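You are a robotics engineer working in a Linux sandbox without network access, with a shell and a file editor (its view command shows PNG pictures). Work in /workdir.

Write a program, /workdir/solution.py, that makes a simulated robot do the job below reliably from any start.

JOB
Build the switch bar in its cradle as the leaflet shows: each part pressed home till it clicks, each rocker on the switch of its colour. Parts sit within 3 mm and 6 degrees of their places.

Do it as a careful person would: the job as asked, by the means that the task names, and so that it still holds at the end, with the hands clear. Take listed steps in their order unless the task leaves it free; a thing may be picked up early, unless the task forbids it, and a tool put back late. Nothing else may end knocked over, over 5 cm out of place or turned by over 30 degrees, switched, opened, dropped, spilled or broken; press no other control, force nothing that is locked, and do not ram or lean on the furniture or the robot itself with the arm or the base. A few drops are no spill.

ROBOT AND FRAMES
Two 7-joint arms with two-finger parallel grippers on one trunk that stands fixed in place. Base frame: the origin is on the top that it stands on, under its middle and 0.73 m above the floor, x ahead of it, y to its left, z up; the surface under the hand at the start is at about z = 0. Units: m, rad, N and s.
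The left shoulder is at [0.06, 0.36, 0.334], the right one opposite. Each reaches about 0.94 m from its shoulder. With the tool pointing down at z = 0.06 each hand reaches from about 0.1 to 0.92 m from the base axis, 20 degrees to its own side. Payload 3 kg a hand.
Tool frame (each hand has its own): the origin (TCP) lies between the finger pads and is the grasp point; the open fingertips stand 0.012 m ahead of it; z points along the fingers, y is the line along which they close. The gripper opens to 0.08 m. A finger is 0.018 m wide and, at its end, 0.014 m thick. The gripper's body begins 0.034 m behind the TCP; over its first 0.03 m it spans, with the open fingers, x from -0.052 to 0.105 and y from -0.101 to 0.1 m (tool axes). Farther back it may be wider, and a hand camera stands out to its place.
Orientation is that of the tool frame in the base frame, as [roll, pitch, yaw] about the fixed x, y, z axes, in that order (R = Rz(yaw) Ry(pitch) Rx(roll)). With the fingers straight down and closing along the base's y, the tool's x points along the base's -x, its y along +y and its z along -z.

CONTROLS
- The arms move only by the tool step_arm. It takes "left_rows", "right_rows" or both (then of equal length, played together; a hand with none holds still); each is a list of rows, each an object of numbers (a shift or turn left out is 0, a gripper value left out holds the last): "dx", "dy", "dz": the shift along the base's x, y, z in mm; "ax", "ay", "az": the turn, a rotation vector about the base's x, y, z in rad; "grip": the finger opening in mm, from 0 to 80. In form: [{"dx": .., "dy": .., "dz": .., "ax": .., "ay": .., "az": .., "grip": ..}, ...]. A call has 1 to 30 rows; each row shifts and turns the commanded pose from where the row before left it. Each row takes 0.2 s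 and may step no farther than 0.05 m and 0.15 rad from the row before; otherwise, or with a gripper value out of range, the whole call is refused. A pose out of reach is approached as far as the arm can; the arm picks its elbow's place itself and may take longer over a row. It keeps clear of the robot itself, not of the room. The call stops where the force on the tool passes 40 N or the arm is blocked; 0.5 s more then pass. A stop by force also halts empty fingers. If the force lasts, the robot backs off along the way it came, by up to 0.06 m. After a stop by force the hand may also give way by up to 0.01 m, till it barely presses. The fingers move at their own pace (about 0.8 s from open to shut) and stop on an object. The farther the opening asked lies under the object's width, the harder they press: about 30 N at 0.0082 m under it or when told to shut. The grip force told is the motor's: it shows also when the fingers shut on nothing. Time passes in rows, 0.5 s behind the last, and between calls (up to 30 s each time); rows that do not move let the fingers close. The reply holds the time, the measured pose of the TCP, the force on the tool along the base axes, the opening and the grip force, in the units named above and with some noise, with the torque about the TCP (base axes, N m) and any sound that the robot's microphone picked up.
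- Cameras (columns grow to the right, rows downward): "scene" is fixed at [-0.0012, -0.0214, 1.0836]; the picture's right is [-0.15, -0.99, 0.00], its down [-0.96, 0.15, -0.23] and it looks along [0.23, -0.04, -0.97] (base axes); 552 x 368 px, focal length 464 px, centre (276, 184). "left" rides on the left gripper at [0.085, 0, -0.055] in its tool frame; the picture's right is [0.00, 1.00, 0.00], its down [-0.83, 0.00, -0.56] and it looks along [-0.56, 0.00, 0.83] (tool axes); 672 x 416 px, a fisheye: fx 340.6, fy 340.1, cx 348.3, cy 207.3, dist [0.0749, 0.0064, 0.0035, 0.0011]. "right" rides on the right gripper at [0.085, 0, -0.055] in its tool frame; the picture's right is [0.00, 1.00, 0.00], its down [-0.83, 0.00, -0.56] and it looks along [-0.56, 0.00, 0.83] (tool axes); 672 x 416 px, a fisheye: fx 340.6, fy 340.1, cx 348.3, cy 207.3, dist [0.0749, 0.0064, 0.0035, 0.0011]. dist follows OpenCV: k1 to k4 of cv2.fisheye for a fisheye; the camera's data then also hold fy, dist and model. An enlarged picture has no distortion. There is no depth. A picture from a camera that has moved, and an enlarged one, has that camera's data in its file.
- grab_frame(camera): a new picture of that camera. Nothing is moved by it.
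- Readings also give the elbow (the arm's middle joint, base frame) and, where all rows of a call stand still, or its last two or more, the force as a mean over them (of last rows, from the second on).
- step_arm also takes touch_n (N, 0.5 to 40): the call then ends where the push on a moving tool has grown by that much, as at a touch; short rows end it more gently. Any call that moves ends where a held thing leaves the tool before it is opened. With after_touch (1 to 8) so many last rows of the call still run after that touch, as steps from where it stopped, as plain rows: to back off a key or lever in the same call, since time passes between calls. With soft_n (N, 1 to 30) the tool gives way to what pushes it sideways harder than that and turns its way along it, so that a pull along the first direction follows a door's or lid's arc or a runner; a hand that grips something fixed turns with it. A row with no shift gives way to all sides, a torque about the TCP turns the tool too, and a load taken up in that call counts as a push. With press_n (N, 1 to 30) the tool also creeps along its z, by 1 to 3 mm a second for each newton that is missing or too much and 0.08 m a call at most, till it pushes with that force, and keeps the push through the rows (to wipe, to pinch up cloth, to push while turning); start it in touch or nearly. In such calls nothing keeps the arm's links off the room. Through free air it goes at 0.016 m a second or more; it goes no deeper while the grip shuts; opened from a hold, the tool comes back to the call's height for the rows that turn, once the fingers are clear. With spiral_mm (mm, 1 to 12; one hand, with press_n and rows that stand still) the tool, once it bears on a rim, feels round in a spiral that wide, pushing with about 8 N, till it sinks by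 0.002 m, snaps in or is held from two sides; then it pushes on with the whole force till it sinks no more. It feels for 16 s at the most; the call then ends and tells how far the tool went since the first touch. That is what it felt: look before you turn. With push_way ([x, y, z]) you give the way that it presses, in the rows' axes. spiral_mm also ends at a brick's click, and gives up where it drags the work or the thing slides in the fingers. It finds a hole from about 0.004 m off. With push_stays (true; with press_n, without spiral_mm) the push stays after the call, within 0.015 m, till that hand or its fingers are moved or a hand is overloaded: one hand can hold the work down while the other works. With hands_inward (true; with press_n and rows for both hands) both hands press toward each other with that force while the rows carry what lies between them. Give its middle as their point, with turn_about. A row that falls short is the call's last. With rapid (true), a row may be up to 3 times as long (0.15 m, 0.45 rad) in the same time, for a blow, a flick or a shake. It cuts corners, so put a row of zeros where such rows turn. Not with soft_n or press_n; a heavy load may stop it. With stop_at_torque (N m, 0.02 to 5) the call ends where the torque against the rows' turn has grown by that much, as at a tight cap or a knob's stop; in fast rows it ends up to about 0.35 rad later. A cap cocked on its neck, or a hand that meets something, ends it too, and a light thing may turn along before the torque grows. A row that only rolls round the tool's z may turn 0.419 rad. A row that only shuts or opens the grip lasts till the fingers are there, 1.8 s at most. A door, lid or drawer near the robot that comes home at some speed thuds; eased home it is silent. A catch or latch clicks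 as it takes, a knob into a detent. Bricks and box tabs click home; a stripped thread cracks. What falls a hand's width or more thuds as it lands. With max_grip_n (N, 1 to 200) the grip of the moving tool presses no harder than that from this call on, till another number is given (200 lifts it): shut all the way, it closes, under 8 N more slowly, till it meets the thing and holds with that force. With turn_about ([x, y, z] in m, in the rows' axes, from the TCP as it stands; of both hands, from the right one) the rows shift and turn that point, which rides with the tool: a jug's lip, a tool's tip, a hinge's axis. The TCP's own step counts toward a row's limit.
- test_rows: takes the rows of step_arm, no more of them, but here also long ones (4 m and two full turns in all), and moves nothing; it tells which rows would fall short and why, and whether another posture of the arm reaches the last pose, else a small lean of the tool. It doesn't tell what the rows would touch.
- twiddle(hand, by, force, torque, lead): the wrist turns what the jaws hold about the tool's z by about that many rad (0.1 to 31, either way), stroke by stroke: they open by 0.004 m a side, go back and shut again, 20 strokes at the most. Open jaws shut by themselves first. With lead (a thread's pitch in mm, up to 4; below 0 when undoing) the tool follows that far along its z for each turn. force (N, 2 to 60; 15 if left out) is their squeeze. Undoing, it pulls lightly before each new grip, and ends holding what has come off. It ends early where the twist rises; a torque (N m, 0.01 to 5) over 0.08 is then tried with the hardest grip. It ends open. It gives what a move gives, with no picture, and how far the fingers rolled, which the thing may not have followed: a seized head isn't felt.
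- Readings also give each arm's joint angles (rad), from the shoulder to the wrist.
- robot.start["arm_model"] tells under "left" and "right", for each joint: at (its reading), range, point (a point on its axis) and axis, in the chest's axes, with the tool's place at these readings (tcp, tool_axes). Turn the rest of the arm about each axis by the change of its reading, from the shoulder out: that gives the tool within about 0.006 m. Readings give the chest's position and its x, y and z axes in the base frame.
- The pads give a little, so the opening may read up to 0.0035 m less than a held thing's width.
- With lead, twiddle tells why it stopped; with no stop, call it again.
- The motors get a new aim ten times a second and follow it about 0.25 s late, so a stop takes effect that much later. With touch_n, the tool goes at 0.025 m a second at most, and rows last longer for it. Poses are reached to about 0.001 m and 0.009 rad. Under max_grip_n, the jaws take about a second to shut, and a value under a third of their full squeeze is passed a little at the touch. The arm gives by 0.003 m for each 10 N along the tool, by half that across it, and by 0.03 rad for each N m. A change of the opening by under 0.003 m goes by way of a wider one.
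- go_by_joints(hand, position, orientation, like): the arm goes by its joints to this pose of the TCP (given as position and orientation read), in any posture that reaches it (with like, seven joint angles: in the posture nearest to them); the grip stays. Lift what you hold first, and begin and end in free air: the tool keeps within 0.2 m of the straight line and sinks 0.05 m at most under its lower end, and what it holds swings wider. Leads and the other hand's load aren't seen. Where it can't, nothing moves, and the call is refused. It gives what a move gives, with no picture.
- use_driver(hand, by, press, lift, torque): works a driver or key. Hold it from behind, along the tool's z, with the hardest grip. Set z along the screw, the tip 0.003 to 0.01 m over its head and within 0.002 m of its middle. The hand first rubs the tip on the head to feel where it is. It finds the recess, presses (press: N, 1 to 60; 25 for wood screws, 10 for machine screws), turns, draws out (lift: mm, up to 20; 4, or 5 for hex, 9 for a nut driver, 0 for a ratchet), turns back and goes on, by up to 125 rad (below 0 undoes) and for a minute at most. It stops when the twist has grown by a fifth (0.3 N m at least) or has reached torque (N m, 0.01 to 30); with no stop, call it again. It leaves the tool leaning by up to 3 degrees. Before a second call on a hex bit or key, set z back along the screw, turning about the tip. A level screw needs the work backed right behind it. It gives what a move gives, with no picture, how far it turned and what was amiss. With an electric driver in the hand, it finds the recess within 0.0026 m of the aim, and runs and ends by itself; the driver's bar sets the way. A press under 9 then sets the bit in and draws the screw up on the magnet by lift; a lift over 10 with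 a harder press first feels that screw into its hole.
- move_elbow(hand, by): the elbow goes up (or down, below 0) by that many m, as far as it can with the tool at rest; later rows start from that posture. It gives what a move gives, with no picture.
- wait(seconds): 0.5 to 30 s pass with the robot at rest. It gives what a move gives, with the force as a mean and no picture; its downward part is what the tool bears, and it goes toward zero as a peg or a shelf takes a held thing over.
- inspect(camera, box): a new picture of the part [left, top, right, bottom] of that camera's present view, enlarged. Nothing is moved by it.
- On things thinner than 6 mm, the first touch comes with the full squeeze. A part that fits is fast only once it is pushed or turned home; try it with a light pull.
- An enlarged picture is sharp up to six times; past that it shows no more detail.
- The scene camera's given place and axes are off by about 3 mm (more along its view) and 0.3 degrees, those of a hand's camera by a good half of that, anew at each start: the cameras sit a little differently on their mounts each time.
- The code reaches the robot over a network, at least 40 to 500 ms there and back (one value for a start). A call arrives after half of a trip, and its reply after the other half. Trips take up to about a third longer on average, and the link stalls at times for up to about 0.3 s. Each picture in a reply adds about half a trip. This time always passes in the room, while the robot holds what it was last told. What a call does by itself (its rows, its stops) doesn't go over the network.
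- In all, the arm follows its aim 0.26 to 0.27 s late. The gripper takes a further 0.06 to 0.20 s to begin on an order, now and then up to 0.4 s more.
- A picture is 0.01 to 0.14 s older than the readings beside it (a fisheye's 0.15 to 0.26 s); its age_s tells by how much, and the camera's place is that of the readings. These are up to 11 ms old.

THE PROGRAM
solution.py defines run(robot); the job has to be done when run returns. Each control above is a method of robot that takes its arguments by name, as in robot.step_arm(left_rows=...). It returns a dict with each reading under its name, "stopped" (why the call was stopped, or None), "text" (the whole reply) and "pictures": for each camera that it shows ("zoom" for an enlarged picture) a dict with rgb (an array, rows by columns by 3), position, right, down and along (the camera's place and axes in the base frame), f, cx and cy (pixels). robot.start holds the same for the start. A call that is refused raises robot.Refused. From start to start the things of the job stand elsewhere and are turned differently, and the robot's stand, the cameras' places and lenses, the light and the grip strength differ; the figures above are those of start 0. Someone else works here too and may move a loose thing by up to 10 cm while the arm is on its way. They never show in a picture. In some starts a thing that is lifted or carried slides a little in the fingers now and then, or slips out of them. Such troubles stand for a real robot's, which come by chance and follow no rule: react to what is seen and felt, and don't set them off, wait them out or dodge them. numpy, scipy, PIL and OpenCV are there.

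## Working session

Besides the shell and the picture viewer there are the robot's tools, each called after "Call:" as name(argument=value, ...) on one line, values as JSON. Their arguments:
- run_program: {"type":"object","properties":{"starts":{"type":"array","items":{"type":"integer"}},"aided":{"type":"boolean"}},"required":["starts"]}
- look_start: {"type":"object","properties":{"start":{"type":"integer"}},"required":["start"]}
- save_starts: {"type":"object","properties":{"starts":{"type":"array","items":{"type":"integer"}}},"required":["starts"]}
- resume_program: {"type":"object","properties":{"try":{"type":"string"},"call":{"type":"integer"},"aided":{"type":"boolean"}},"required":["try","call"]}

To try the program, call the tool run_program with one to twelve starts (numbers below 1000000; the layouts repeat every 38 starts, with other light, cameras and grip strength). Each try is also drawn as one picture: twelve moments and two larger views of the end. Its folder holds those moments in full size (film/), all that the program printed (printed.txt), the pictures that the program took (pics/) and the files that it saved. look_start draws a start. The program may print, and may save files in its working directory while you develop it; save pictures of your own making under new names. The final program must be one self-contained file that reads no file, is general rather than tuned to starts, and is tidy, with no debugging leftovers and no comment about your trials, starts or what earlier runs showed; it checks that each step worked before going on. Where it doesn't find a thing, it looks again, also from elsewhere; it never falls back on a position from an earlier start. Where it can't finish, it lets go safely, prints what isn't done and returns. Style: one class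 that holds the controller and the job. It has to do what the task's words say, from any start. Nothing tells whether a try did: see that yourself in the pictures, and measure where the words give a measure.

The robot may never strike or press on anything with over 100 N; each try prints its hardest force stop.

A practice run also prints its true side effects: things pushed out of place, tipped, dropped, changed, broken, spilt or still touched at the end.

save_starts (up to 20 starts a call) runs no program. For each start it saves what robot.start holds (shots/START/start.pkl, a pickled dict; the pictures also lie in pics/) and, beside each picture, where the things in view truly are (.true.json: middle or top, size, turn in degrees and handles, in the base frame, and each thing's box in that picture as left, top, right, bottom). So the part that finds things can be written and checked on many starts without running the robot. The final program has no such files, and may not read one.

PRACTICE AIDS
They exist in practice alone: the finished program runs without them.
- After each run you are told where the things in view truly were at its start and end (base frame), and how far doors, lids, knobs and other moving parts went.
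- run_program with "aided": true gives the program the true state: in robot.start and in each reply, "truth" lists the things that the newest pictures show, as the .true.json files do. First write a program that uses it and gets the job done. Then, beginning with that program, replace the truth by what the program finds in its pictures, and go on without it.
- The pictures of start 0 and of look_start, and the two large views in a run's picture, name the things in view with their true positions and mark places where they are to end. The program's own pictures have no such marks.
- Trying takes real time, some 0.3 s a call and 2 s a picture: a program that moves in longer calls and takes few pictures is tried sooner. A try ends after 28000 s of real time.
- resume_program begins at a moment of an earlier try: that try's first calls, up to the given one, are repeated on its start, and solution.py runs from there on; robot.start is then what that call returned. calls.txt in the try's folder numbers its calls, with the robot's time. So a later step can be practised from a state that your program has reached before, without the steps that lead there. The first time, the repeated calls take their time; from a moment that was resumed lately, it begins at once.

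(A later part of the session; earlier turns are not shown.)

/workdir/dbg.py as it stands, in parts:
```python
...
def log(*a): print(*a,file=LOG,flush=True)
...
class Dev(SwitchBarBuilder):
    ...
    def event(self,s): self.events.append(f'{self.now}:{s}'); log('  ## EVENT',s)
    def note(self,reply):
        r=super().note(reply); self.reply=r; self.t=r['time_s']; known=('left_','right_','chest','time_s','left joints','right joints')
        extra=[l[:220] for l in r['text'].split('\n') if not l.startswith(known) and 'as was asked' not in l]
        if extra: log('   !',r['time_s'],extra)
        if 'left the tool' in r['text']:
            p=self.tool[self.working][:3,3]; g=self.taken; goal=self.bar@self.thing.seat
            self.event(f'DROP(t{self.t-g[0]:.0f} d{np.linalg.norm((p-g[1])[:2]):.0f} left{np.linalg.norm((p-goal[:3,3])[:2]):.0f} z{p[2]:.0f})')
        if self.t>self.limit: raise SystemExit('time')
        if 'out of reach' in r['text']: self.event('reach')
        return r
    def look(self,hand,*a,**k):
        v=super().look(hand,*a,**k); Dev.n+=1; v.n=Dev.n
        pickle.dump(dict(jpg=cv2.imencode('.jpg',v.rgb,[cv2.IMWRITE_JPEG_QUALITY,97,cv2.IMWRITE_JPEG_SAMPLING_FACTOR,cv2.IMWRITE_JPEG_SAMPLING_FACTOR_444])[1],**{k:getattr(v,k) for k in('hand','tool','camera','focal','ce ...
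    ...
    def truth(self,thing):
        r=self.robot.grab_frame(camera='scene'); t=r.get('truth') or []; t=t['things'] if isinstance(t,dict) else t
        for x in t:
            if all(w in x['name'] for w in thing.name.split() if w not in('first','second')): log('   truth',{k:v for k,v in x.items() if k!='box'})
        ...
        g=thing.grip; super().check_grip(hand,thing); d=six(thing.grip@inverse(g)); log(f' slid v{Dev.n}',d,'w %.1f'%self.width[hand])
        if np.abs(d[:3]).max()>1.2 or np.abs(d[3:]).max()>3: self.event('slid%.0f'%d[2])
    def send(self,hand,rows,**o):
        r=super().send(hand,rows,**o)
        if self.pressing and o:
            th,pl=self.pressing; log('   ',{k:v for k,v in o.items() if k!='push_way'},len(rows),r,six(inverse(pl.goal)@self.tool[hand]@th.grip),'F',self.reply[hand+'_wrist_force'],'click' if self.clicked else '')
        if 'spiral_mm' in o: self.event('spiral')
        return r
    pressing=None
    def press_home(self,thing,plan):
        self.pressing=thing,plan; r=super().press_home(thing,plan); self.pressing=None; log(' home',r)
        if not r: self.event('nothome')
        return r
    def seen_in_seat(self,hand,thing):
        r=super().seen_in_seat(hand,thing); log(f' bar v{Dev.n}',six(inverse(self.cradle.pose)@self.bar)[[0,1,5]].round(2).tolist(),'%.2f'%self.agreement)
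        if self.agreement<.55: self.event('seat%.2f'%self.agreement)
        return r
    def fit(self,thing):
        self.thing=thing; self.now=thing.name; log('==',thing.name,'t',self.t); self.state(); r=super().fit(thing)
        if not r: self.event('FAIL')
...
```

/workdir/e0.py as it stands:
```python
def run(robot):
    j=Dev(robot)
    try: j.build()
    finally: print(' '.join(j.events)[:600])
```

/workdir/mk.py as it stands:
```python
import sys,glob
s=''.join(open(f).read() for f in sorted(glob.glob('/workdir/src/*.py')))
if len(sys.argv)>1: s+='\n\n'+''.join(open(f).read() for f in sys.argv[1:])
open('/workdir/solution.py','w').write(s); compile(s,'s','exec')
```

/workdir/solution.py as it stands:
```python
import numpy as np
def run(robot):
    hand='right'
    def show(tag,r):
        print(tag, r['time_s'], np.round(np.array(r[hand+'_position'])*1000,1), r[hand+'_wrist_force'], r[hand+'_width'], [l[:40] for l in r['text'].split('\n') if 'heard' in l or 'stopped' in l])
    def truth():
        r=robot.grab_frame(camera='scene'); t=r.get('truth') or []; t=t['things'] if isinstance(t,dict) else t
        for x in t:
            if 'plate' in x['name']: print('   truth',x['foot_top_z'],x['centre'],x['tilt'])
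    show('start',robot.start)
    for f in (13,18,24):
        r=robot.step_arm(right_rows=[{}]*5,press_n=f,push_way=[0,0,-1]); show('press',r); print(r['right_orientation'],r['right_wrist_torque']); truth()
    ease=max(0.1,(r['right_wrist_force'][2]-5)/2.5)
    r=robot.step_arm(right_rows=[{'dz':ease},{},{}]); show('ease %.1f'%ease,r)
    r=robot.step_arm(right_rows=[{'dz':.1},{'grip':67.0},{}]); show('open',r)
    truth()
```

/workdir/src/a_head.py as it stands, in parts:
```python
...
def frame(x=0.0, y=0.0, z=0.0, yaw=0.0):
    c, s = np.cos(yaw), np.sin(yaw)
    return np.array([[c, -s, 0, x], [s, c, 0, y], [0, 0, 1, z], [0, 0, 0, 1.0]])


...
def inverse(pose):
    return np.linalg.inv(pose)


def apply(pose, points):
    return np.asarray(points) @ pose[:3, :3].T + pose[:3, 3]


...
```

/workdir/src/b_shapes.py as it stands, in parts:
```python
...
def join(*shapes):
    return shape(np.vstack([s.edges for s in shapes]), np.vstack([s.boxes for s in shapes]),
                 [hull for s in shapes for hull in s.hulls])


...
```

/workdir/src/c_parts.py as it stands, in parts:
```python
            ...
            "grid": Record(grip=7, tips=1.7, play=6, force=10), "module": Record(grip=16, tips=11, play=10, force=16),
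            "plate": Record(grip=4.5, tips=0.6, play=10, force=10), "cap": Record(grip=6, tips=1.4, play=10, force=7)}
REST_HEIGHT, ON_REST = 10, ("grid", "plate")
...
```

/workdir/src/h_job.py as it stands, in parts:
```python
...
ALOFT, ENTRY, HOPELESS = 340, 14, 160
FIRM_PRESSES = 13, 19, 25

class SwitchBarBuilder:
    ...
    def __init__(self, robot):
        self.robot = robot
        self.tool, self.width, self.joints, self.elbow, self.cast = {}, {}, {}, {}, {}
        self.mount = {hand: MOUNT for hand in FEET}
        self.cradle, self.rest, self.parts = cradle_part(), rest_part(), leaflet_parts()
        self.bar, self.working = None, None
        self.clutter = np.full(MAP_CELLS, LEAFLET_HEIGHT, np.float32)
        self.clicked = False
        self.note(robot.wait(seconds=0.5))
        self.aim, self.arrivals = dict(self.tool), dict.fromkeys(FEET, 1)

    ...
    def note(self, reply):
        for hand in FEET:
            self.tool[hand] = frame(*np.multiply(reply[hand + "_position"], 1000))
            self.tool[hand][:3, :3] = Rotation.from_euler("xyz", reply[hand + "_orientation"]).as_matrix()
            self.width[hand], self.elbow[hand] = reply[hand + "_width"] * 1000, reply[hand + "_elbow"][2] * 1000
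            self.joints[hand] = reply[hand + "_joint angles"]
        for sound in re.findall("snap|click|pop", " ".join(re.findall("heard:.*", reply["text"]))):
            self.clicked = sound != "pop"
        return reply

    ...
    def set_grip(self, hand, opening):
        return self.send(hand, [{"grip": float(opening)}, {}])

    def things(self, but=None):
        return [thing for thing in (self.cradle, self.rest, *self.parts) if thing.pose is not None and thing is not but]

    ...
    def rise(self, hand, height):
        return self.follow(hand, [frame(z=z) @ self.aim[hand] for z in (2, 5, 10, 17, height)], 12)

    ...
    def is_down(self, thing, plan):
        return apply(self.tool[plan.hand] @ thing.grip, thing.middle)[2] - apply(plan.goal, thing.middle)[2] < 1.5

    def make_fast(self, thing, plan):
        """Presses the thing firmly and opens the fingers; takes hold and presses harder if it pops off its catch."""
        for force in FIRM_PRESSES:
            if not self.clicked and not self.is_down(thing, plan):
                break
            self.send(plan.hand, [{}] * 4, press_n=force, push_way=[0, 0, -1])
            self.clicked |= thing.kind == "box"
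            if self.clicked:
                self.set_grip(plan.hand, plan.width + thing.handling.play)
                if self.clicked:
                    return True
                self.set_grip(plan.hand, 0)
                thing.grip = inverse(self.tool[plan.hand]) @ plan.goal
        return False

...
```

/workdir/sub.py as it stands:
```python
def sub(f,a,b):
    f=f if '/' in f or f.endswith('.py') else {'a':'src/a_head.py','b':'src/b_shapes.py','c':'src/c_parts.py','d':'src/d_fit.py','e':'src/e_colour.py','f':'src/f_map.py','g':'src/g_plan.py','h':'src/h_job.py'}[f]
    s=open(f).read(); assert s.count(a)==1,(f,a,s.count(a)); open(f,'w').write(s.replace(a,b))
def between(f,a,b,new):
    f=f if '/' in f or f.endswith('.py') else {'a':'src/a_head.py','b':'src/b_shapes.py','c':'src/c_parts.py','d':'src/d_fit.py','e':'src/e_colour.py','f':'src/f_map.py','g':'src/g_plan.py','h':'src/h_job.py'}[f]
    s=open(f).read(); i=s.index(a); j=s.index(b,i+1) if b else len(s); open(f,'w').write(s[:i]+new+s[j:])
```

```bash
cd /workdir; python - <<'E'
from sub import *
sub('c','"plate": Record(grip=4.5, tips=0.6, play=10, force=10)','"plate": Record(grip=4.5, tips=0.6, play=10, force=16)')
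sub('h','apply(plan.goal, thing.middle)[2] < 1.5','apply(plan.goal, thing.middle)[2] < 2.5')
sub('dbg.py',"if not l.startswith(known) and 'as was asked' not in l]","if not l.startswith(known) and 'as was asked' not in l and 'stops so far' not in l]")
sub('dbg.py',"        if 'out of reach' in r['text']: self.event('reach')\n","        if 'out of reach' in r['text']: self.event('reach')\n        if 'heard: pop' in r['text']: self.event('POP')\n        if 'blocked' in str(r['stopped']): self.event('blocked')\n")
E
cat > e5.py <<'E'
import sys
def run(robot):
    j=Dev(robot); thing=j.parts[10]; j.clicked=True; j.thing=thing
    plan=Record(hand='right',width=58,goal=frame(296,90,38,-np.pi/2)); thing.grip=inverse(j.tool['right'])@plan.goal; j.pressing=thing,plan
    print(j.make_fast(thing,plan)); j.rise('right',45); j.truth(thing); print(open('log.txt').read())
E
python mk.py dbg.py e5.py
```

```text
(no output)
```

Call:
resume_program(try="034_start24", call=275, aided=true)

```text
start 24: the program ran to its end; ended at 525 s after 12 calls; force stops 0; side effects: sb plate is still touched; picture: runs/039_start24/film.png
truly, at the start (base frame, m): grey back box middle [0.158, -0.108, 0.013], turned -110.0 degrees; red terminal strip middle [0.377, -0.134, 0.008], turned 123.0 degrees; blue terminal strip middle [0.392, 0.035, 0.008], turned -82.0 degrees; black grid middle [0.487, 0.115, 0.015], turned -90.0 degrees; black pilot module middle [0.247, 0.247, 0.014], turned -23.0 degrees; red switch module middle [0.21, 0.339, 0.013], turned 118.0 degrees; blue switch module middle [0.393, 0.144, 0.013], turned -40.0 degrees; grey dimmer module middle [0.158, 0.046, 0.014], turned -138.0 degrees; white outlet module middle [0.182, 0.166, 0.011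], turned -68.0 degrees; white outlet module middle [0.264, -0.058, 0.011], turned -176.0 degrees; white face plate middle [0.485, -0.105, 0.015], turned -90.0 degrees; orange lens middle [0.404, 0.221, 0.007], turned -122.0 degrees; red rocker middle [0.255, -0.131, 0.006], turned -23.0 degrees; blue rocker middle [0.309, -0.081, 0.006], turned 145.0 degrees; cream dimmer knob middle [0.413, -0.063, 0.008], turned 128.0 degrees; switch bar leaflet middle [0.639, 0.106, 0.133], turned -90.0 degrees
truly, at the end (base frame, m): grey back box middle [0.296, 0.09, 0.021], turned -90.0 degrees; black grid middle [0.296, 0.09, 0.034], turned -90.0 degrees; black pilot module middle [0.296, 0.15, 0.043], turned -90.0 degrees; red switch module middle [0.296, 0.126, 0.042], turned 90.0 degrees; blue switch module middle [0.296, 0.102, 0.042], turned -90.0 degrees; grey dimmer module middle [0.296, 0.078, 0.043], turned 89.0 degrees; white outlet module middle [0.296, 0.031, 0.04], turned -90.0 degrees; white outlet module middle [0.296, 0.055, 0.04], turned -90.0 degrees; white face plate middle [0.295, 0.09, 0.078], turned -90.0 degrees; orange lens middle [0.404, 0.221, 0.007], turned -122.0 degrees; red rocker middle [0.255, -0.131, 0.006], turned -23.0 degrees; blue rocker middle [0.309, -0.081, 0.006], turned 145.0 degrees; cream dimmer knob middle [0.413, -0.063, 0.008], turned 128.0 degrees; frame rest middle [0.486, 0.005, 0.005], turned -90.0 degrees; brass lamp shell middle [0.33, 0.395, 0.013], turned -90.0 degrees; brass lamp shell middle [0.255, 0.395, 0.013], turned -90.0 degrees
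False
    {'press_n': 13} 4 True [-0.2 -0.2 -0.3 -0.1 -0.   0. ] F [-5.9, -2.7, 11.0] click
   ! 510.7 ['heard: pop']
  ## EVENT POP
   ! 513.8 ['heard: snap']
    {'press_n': 19} 4 True [-0.4 -0.3 -1.  -0.1 -0.  -0.1] F [-4.6, -6.3, 19.8] click
   ! 515.9 ['heard: pop']
  ## EVENT POP
   ! 518.6 ['heard: snap']
    {'press_n': 25} 4 True [-0.2 -0.  -0.8 -0.1 -0.   0.1] F [-3.4, -9.3, 24.6] click
   ! 520.8 ['heard: pop']
  ## EVENT POP
   truth {'name': 'white face plate', 'centre': [0.295, 0.09, 0.078], 'size': [0.178, 0.058, 0.009], 'yaw': -90.0, 'tilt': 0, 'foot_top_z': [0.073, 0.083]}
```

```bash
cd /workdir; cat > x2.py <<'E'
import numpy as np
def run(robot):
    S={'r':robot.start}
    P=lambda: np.array(S['r']['right_position'])*1000
    F=lambda: np.array(S['r'].get('right_mean force') or S['r']['right_wrist_force'])
    def step(tag,rows,**o):
        S['r']=r=robot.step_arm(right_rows=rows,**o)
        h=[l[7:] for l in r['text'].split('\n') if 'heard' in l]
        if tag or h: print(f" {tag}{np.round(P()-p0,1).tolist() if tag else ''}{'F'+str(np.round(F()).astype(int).tolist()) if tag else ''}{' '.join(h).upper()}".replace(', ',','),end='')
    p0=P(); d=lambda v: dict(zip(('dx','dy','dz'),map(float,v)))
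    OPEN=[{'grip':67.0},{}]
    def E(): step('hold',[{'grip':0},{}]); step('open',OPEN)
    def A(): step('open',OPEN)
    def B(): step('ease',[{'dz':(F()[2]-4)/2.5},{},{}]); step('open',OPEN)
    def C(): step('ease',[{'dz':(F()[2]-4)/2.5},{},{}]); step('open',[{'dz':.1}]+OPEN)
    def D(): step('ease',[d((F()-(0,0,3))/(4,4,2.5)),{},{}]); step('open',[{'dz':.1}]+OPEN)
    def G(): step('open',[{'dz':.1}]+OPEN)
    for k in range(3):
        for v in (E,B,C,D,G,A):
            print(v.__name__,end=':')
            step('press',[{}]*4,press_n=13,push_way=[0,0,-1]); v()
            step('',[{'dz':5},{}]); step('',[d(p0+(0,0,.5)-P()),{}]); step('',[{'grip':0},{}]); print()
    step('',OPEN); step('',[{'dz':30},{}])
E
cp x2.py solution.py
```

```text
(no output)
```

Call:
resume_program(try="034_start24", call=275, aided=true)

```text
start 24: the program ran to its end; ended at 641 s after 104 calls; force stops 0; side effects: none; picture: runs/040_start24/film.png
truly, at the start (base frame, m): grey back box middle [0.158, -0.108, 0.013], turned -110.0 degrees; red terminal strip middle [0.377, -0.134, 0.008], turned 123.0 degrees; blue terminal strip middle [0.392, 0.035, 0.008], turned -82.0 degrees; black grid middle [0.487, 0.115, 0.015], turned -90.0 degrees; black pilot module middle [0.247, 0.247, 0.014], turned -23.0 degrees; red switch module middle [0.21, 0.339, 0.013], turned 118.0 degrees; blue switch module middle [0.393, 0.144, 0.013], turned -40.0 degrees; grey dimmer module middle [0.158, 0.046, 0.014], turned -138.0 degrees; white outlet module middle [0.182, 0.166, 0.011], turned -68.0 degrees; white outlet module middle [0.264, -0.058, 0.011], turned -176.0 degrees; white face plate middle [0.485, -0.105, 0.015], turned -90.0 degrees; orange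 lens middle [0.404, 0.221, 0.007], turned -122.0 degrees; red rocker middle [0.255, -0.131, 0.006], turned -23.0 degrees; blue rocker middle [0.309, -0.081, 0.006], turned 145.0 degrees; cream dimmer knob middle [0.413, -0.063, 0.008], turned 128.0 degrees; switch bar leaflet middle [0.639, 0.106, 0.133], turned -90.0 degrees
truly, at the end (base frame, m): grey back box middle [0.296, 0.09, 0.021], turned -90.0 degrees; black grid middle [0.296, 0.09, 0.034], turned -90.0 degrees; black pilot module middle [0.296, 0.15, 0.043], turned -90.0 degrees; red switch module middle [0.296, 0.126, 0.042], turned 90.0 degrees; blue switch module middle [0.296, 0.102, 0.042], turned -90.0 degrees; grey dimmer module middle [0.296, 0.078, 0.043], turned 89.0 degrees; white outlet module middle [0.296, 0.031, 0.04], turned -90.0 degrees; white outlet module middle [0.296, 0.055, 0.04], turned -90.0 degrees; white face plate middle [0.296, 0.09, 0.043], turned -90.0 degrees; orange lens middle [0.404, 0.221, 0.007], turned -122.0 degrees; red rocker middle [0.255, -0.131, 0.006], turned -23.0 degrees; blue rocker middle [0.309, -0.081, 0.006], turned 145.0 degrees; cream dimmer knob middle [0.413, -0.063, 0.008], turned 128.0 degrees; frame rest middle [0.486, 0.005, 0.005], turned -90.0 degrees; brass lamp shell middle [0.33, 0.395, 0.013], turned -90.0 degrees; brass lamp shell middle [0.255, 0.395, 0.013], turned -90.0 degrees
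E: press[-0.1,0.2,-0.3]F[-7,-4,12] hold[-0.1,0.3,-0.3]F[-6,-4,13] open[0.0,-0.1,0.6]F[0,0,0]POP
B: press[-0.2,0.4,-0.3]F[-2,-4,12]SNAP ease[-0.2,0.5,-0.2]F[-2,1,5] open[-0.2,0.4,-0.3]F[0,0,0]
C: press[-0.9,0.0,1.1]F[-2,-4,13] ease[-0.9,-0.2,1.2]F[-2,1,3] open[-0.3,-1.1,-0.1]F[0,0,0]
D: press[-0.6,-0.6,0.3]F[-2,-4,13] ease[-0.9,-0.8,0.4]F[1,1,3] open[-0.2,-1.6,-0.7]F[0,0,0]
G: press[-0.6,0.0,0.8]F[-2,-4,12] open[-0.7,-0.1,-3.8]F[0,0,0]
A: press[-0.6,0.6,0.2]F[-6,-5,12] open[-0.7,0.3,0.2]F[0,0,0]
E: press[-0.7,0.0,0.2]F[-2,-5,12] hold[-0.7,0.2,0.2]F[-2,-4,12] open[-0.7,0.1,0.2]F[0,0,0]
B: press[-0.8,1.2,1.2]F[-4,-2,12] ease[-0.8,1.0,1.2]F[-5,-2,7] open[-0.8,0.9,1.3]F[0,0,0]
C: press[-0.8,0.2,0.7]F[-2,-4,12] ease[-0.9,0.1,0.7]F[0,-1,4] open[-0.9,-0.1,-0.2]F[0,0,0]
D: press[-0.5,-0.2,-0.3]F[-5,-4,12] ease[-0.9,-0.3,-0.4]F[1,1,3] open[-1.4,-1.2,-2.1]F[0,0,0]
G: press[-0.7,0.1,0.0]F[-2,-4,12] open[-0.5,0.0,-5.2]F[0,0,0]
A: press[-0.5,0.8,0.6]F[-3,-3,12] open[-0.5,0.7,0.6]F[0,0,0]
E: press[-0.5,0.3,0.4]F[-6,-5,12] hold[-0.5,0.4,0.4]F[-6,-4,13] open[-0.5,0.1,0.4]F[0,0,0]
B: press[-0.6,0.3,0.3]F[-4,-4,12] ease[-0.6,0.2,0.4]F[-2,1,3] open[-0.1,-0.7,-0.6]F[-1,0,1]
C: press[-0.7,0.3,0.8]F[-2,-4,12] ease[-0.7,0.3,0.8]F[-1,-2,6] open[-0.6,0.3,-1.3]F[0,0,0]
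D: press[-0.6,-0.1,-0.3]F[-2,-5,12] ease[-0.7,-0.3,-0.2]F[-1,-1,3] open[-0.9,-1.4,-1.4]F[0,0,0]
G: press[-0.5,-0.5,0.5]F[-2,-5,13] open[-0.4,-1.1,-4.0]F[0,0,0]
A: press[-0.5,-0.2,0.9]F[-6,-5,13] open[-0.5,-0.3,0.9]F[0,0,0]
```

```bash
cd /workdir; cat runs/040_start24/printed.txt | head -8
```

```text
E: press[-0.1,0.2,-0.3]F[-7,-4,12] hold[-0.1,0.3,-0.3]F[-6,-4,13] open[0.0,-0.1,0.6]F[0,0,0]POP
B: press[-0.2,0.4,-0.3]F[-2,-4,12]SNAP ease[-0.2,0.5,-0.2]F[-2,1,5] open[-0.2,0.4,-0.3]F[0,0,0]
C: press[-0.9,0.0,1.1]F[-2,-4,13] ease[-0.9,-0.2,1.2]F[-2,1,3] open[-0.3,-1.1,-0.1]F[0,0,0]
D: press[-0.6,-0.6,0.3]F[-2,-4,13] ease[-0.9,-0.8,0.4]F[1,1,3] open[-0.2,-1.6,-0.7]F[0,0,0]
G: press[-0.6,0.0,0.8]F[-2,-4,12] open[-0.7,-0.1,-3.8]F[0,0,0]
A: press[-0.6,0.6,0.2]F[-6,-5,12] open[-0.7,0.3,0.2]F[0,0,0]
E: press[-0.7,0.0,0.2]F[-2,-5,12] hold[-0.7,0.2,0.2]F[-2,-4,12] open[-0.7,0.1,0.2]F[0,0,0]
B: press[-0.8,1.2,1.2]F[-4,-2,12] ease[-0.8,1.0,1.2]F[-5,-2,7] open[-0.8,0.9,1.3]F[0,0,0]
```

```bash
cd /workdir; python - <<'E'
s=open('x2.py').read()
a=s.index("    for k in range(3):")
s=s[:a]+'''    step('press',[{}]*4,press_n=13,push_way=[0,0,-1])
    for i in range(8):
        step('ease',[{'dz':1},{},{}]); print(S['r']['right_wrist_torque'],S['r']['right_orientation'])
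    A()
    step('',[{'dz':30},{}])
'''
open('solution.py','w').write(s)
E
```

```text
(no output)
```

Call:
resume_program(try="034_start24", call=275, aided=true)

```text
start 24: the program ran to its end; ended at 519 s after 11 calls; force stops 0; side effects: none; picture: runs/041_start24/film.png
truly, at the start (base frame, m): grey back box middle [0.158, -0.108, 0.013], turned -110.0 degrees; red terminal strip middle [0.377, -0.134, 0.008], turned 123.0 degrees; blue terminal strip middle [0.392, 0.035, 0.008], turned -82.0 degrees; black grid middle [0.487, 0.115, 0.015], turned -90.0 degrees; black pilot module middle [0.247, 0.247, 0.014], turned -23.0 degrees; red switch module middle [0.21, 0.339, 0.013], turned 118.0 degrees; blue switch module middle [0.393, 0.144, 0.013], turned -40.0 degrees; grey dimmer module middle [0.158, 0.046, 0.014], turned -138.0 degrees; white outlet module middle [0.182, 0.166, 0.011], turned -68.0 degrees; white outlet module middle [0.264, -0.058, 0.011], turned -176.0 degrees; white face plate middle [0.485, -0.105, 0.015], turned -90.0 degrees; orange lens middle [0.404, 0.221, 0.007], turned -122.0 degrees; red rocker middle [0.255, -0.131, 0.006], turned -23.0 degrees; blue rocker middle [0.309, -0.081, 0.006], turned 145.0 degrees; cream dimmer knob middle [0.413, -0.063, 0.008], turned 128.0 degrees; switch bar leaflet middle [0.639, 0.106, 0.133], turned -90.0 degrees
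truly, at the end (base frame, m): grey back box middle [0.296, 0.089, 0.021], turned -90.0 degrees; black grid middle [0.296, 0.089, 0.034], turned -90.0 degrees; black pilot module middle [0.296, 0.149, 0.043], turned -90.0 degrees; red switch module middle [0.295, 0.125, 0.042], turned 90.0 degrees; blue switch module middle [0.296, 0.101, 0.042], turned -90.0 degrees; grey dimmer module middle [0.296, 0.077, 0.043], turned 89.0 degrees; white outlet module middle [0.296, 0.03, 0.04], turned -90.0 degrees; white outlet module middle [0.296, 0.054, 0.04], turned -90.0 degrees; white face plate middle [0.296, 0.09, 0.044], turned -90.0 degrees; orange lens middle [0.404, 0.221, 0.007], turned -122.0 degrees; red rocker middle [0.255, -0.131, 0.006], turned -23.0 degrees; blue rocker middle [0.309, -0.081, 0.006], turned 145.0 degrees; cream dimmer knob middle [0.413, -0.063, 0.008], turned 128.0 degrees; frame rest middle [0.486, 0.005, 0.005], turned -90.0 degrees; brass lamp shell middle [0.33, 0.395, 0.013], turned -90.0 degrees; brass lamp shell middle [0.255, 0.395, 0.013], turned -90.0 degrees
 press[-0.1,0.2,-0.3]F[-7,-4,12] ease[0.4,0.3,-0.1]F[-5,0,8][-0.02, 0.08, -0.06] [-2.988, 0.002, -1.564]
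 ease[0.4,0.3,-0.1]F[-6,0,8][-0.05, 0.09, -0.12] [-2.988, 0.002, -1.564]
 ease[0.3,0.3,-0.1]F[-5,0,4][-0.03, 0.09, -0.06] [-2.988, 0.002, -1.564]
 ease[0.3,0.3,-0.1]F[-5,1,2][-0.01, 0.1, -0.04] [-2.988, 0.002, -1.564]
 ease[0.3,0.2,0.1]F[-2,3,-2][0.03, 0.09, -0.04] [-2.988, 0.003, -1.564]
 ease[0.3,0.2,0.1]F[-2,3,-2][0.06, 0.06, -0.04] [-2.988, 0.003, -1.564]
 ease[0.4,-0.5,1.8]F[-2,1,-1]POP[0.06, 0.0, -0.01] [-2.986, 0.002, -1.564]
 ease[0.5,-0.5,3.1]F[-2,3,-1][-0.03, -0.01, -0.04] [-2.986, 0.002, -1.564]
 open[1.0,-0.6,3.2]F[0,0,0]
```

```bash
cd /workdir; python - <<'E'
from sub import *
sub('h','''                self.set_grip(plan.hand, plan.width + thing.handling.play)
                if self.clicked:''','''                self.open_resting(plan.hand, plan.width + thing.handling.play)
                if self.clicked:''')
sub('h','''    def things(self, but=None):''','''    def open_resting(self, hand, opening):
        """Eases a push till the hand only rests on the thing, and opens so: a catch gives way to a slight pull."""
        ease = (self.force[hand] - RESTING_FORCE) / ARM_STIFFNESS
        self.send(hand, [dict(zip(("dx", "dy", "dz"), ease.tolist())), {}, {}])
        self.send(hand, [{"dz": -0.1}, {"grip": float(opening)}, {}])
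        self.aim[hand], self.arrivals[hand] = self.tool[hand], 1

    def things(self, but=None):''')
sub('h','FIRM_PRESSES = 13, 19, 25','FIRM_PRESSES, RESTING_FORCE, ARM_STIFFNESS = (13, 19, 25), 4 * Z, np.array([4, 4, 2.5])')
sub('h','self.tool, self.width, self.joints, self.elbow, self.cast = {}, {}, {}, {}, {}','self.tool, self.force, self.width, self.joints, self.elbow, self.cast = {}, {}, {}, {}, {}, {}')
sub('h','''            self.joints[hand] = reply[hand + "_joint angles"]''','''            self.force[hand], self.joints[hand] = reply[hand + "_wrist_force"], reply[hand + "_joint angles"]''')
sub('dbg.py','''    pressing=None
''','''    pressing=None
    def open_resting(self,hand,opening):
        a=self.tool[hand]; super().open_resting(hand,opening); log('    open',(self.tool[hand]-a)[:3,3],'F',self.force[hand],'w %.1f'%self.width[hand])
''')
E
python mk.py dbg.py e5.py
```

```text
(no output)
```

Call:
resume_program(try="034_start24", call=275, aided=true)

```text
start 24: the program ran to its end; ended at 513 s after 6 calls; force stops 0; side effects: none; picture: runs/042_start24/film.png
truly, at the start (base frame, m): grey back box middle [0.158, -0.108, 0.013], turned -110.0 degrees; red terminal strip middle [0.377, -0.134, 0.008], turned 123.0 degrees; blue terminal strip middle [0.392, 0.035, 0.008], turned -82.0 degrees; black grid middle [0.487, 0.115, 0.015], turned -90.0 degrees; black pilot module middle [0.247, 0.247, 0.014], turned -23.0 degrees; red switch module middle [0.21, 0.339, 0.013], turned 118.0 degrees; blue switch module middle [0.393, 0.144, 0.013], turned -40.0 degrees; grey dimmer module middle [0.158, 0.046, 0.014], turned -138.0 degrees; white outlet module middle [0.182, 0.166, 0.011], turned -68.0 degrees; white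 outlet module middle [0.264, -0.058, 0.011], turned -176.0 degrees; white face plate middle [0.485, -0.105, 0.015], turned -90.0 degrees; orange lens middle [0.404, 0.221, 0.007], turned -122.0 degrees; red rocker middle [0.255, -0.131, 0.006], turned -23.0 degrees; blue rocker middle [0.309, -0.081, 0.006], turned 145.0 degrees; cream dimmer knob middle [0.413, -0.063, 0.008], turned 128.0 degrees; switch bar leaflet middle [0.639, 0.106, 0.133], turned -90.0 degrees
truly, at the end (base frame, m): grey back box middle [0.294, 0.089, 0.021], turned -90.0 degrees; black grid middle [0.294, 0.089, 0.034], turned -90.0 degrees; black pilot module middle [0.295, 0.149, 0.043], turned -90.0 degrees; red switch module middle [0.294, 0.125, 0.042], turned 90.0 degrees; blue switch module middle [0.295, 0.101, 0.042], turned -90.0 degrees; grey dimmer module middle [0.295, 0.077, 0.043], turned 89.0 degrees; white outlet module middle [0.295, 0.03, 0.04], turned -90.0 degrees; white outlet module middle [0.295, 0.054, 0.04], turned -90.0 degrees; white face plate middle [0.294, 0.089, 0.043], turned -90.0 degrees; orange lens middle [0.404, 0.221, 0.007], turned -122.0 degrees; red rocker middle [0.255, -0.131, 0.006], turned -23.0 degrees; blue rocker middle [0.309, -0.081, 0.006], turned 145.0 degrees; cream dimmer knob middle [0.413, -0.063, 0.008], turned 128.0 degrees; frame rest middle [0.486, 0.005, 0.005], turned -90.0 degrees; brass lamp shell middle [0.33, 0.395, 0.013], turned -90.0 degrees; brass lamp shell middle [0.255, 0.395, 0.013], turned -90.0 degrees
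True
    {'press_n': 13} 4 True [-0.2 -0.2 -0.3 -0.1 -0.   0. ] F [-5.9, -2.7, 11.0] click
    open [-0.3 -1.6 -1.9] F [-0.7, 0.0, -0.3] w 68.2
   truth {'name': 'white face plate', 'centre': [0.294, 0.089, 0.043], 'size': [0.178, 0.058, 0.009], 'yaw': -90.0, 'tilt': 0, 'foot_top_z': [0.038, 0.047]}
```

```bash
cd /workdir; python mk.py dbg.py e0.py
```

```text
(no output)
```

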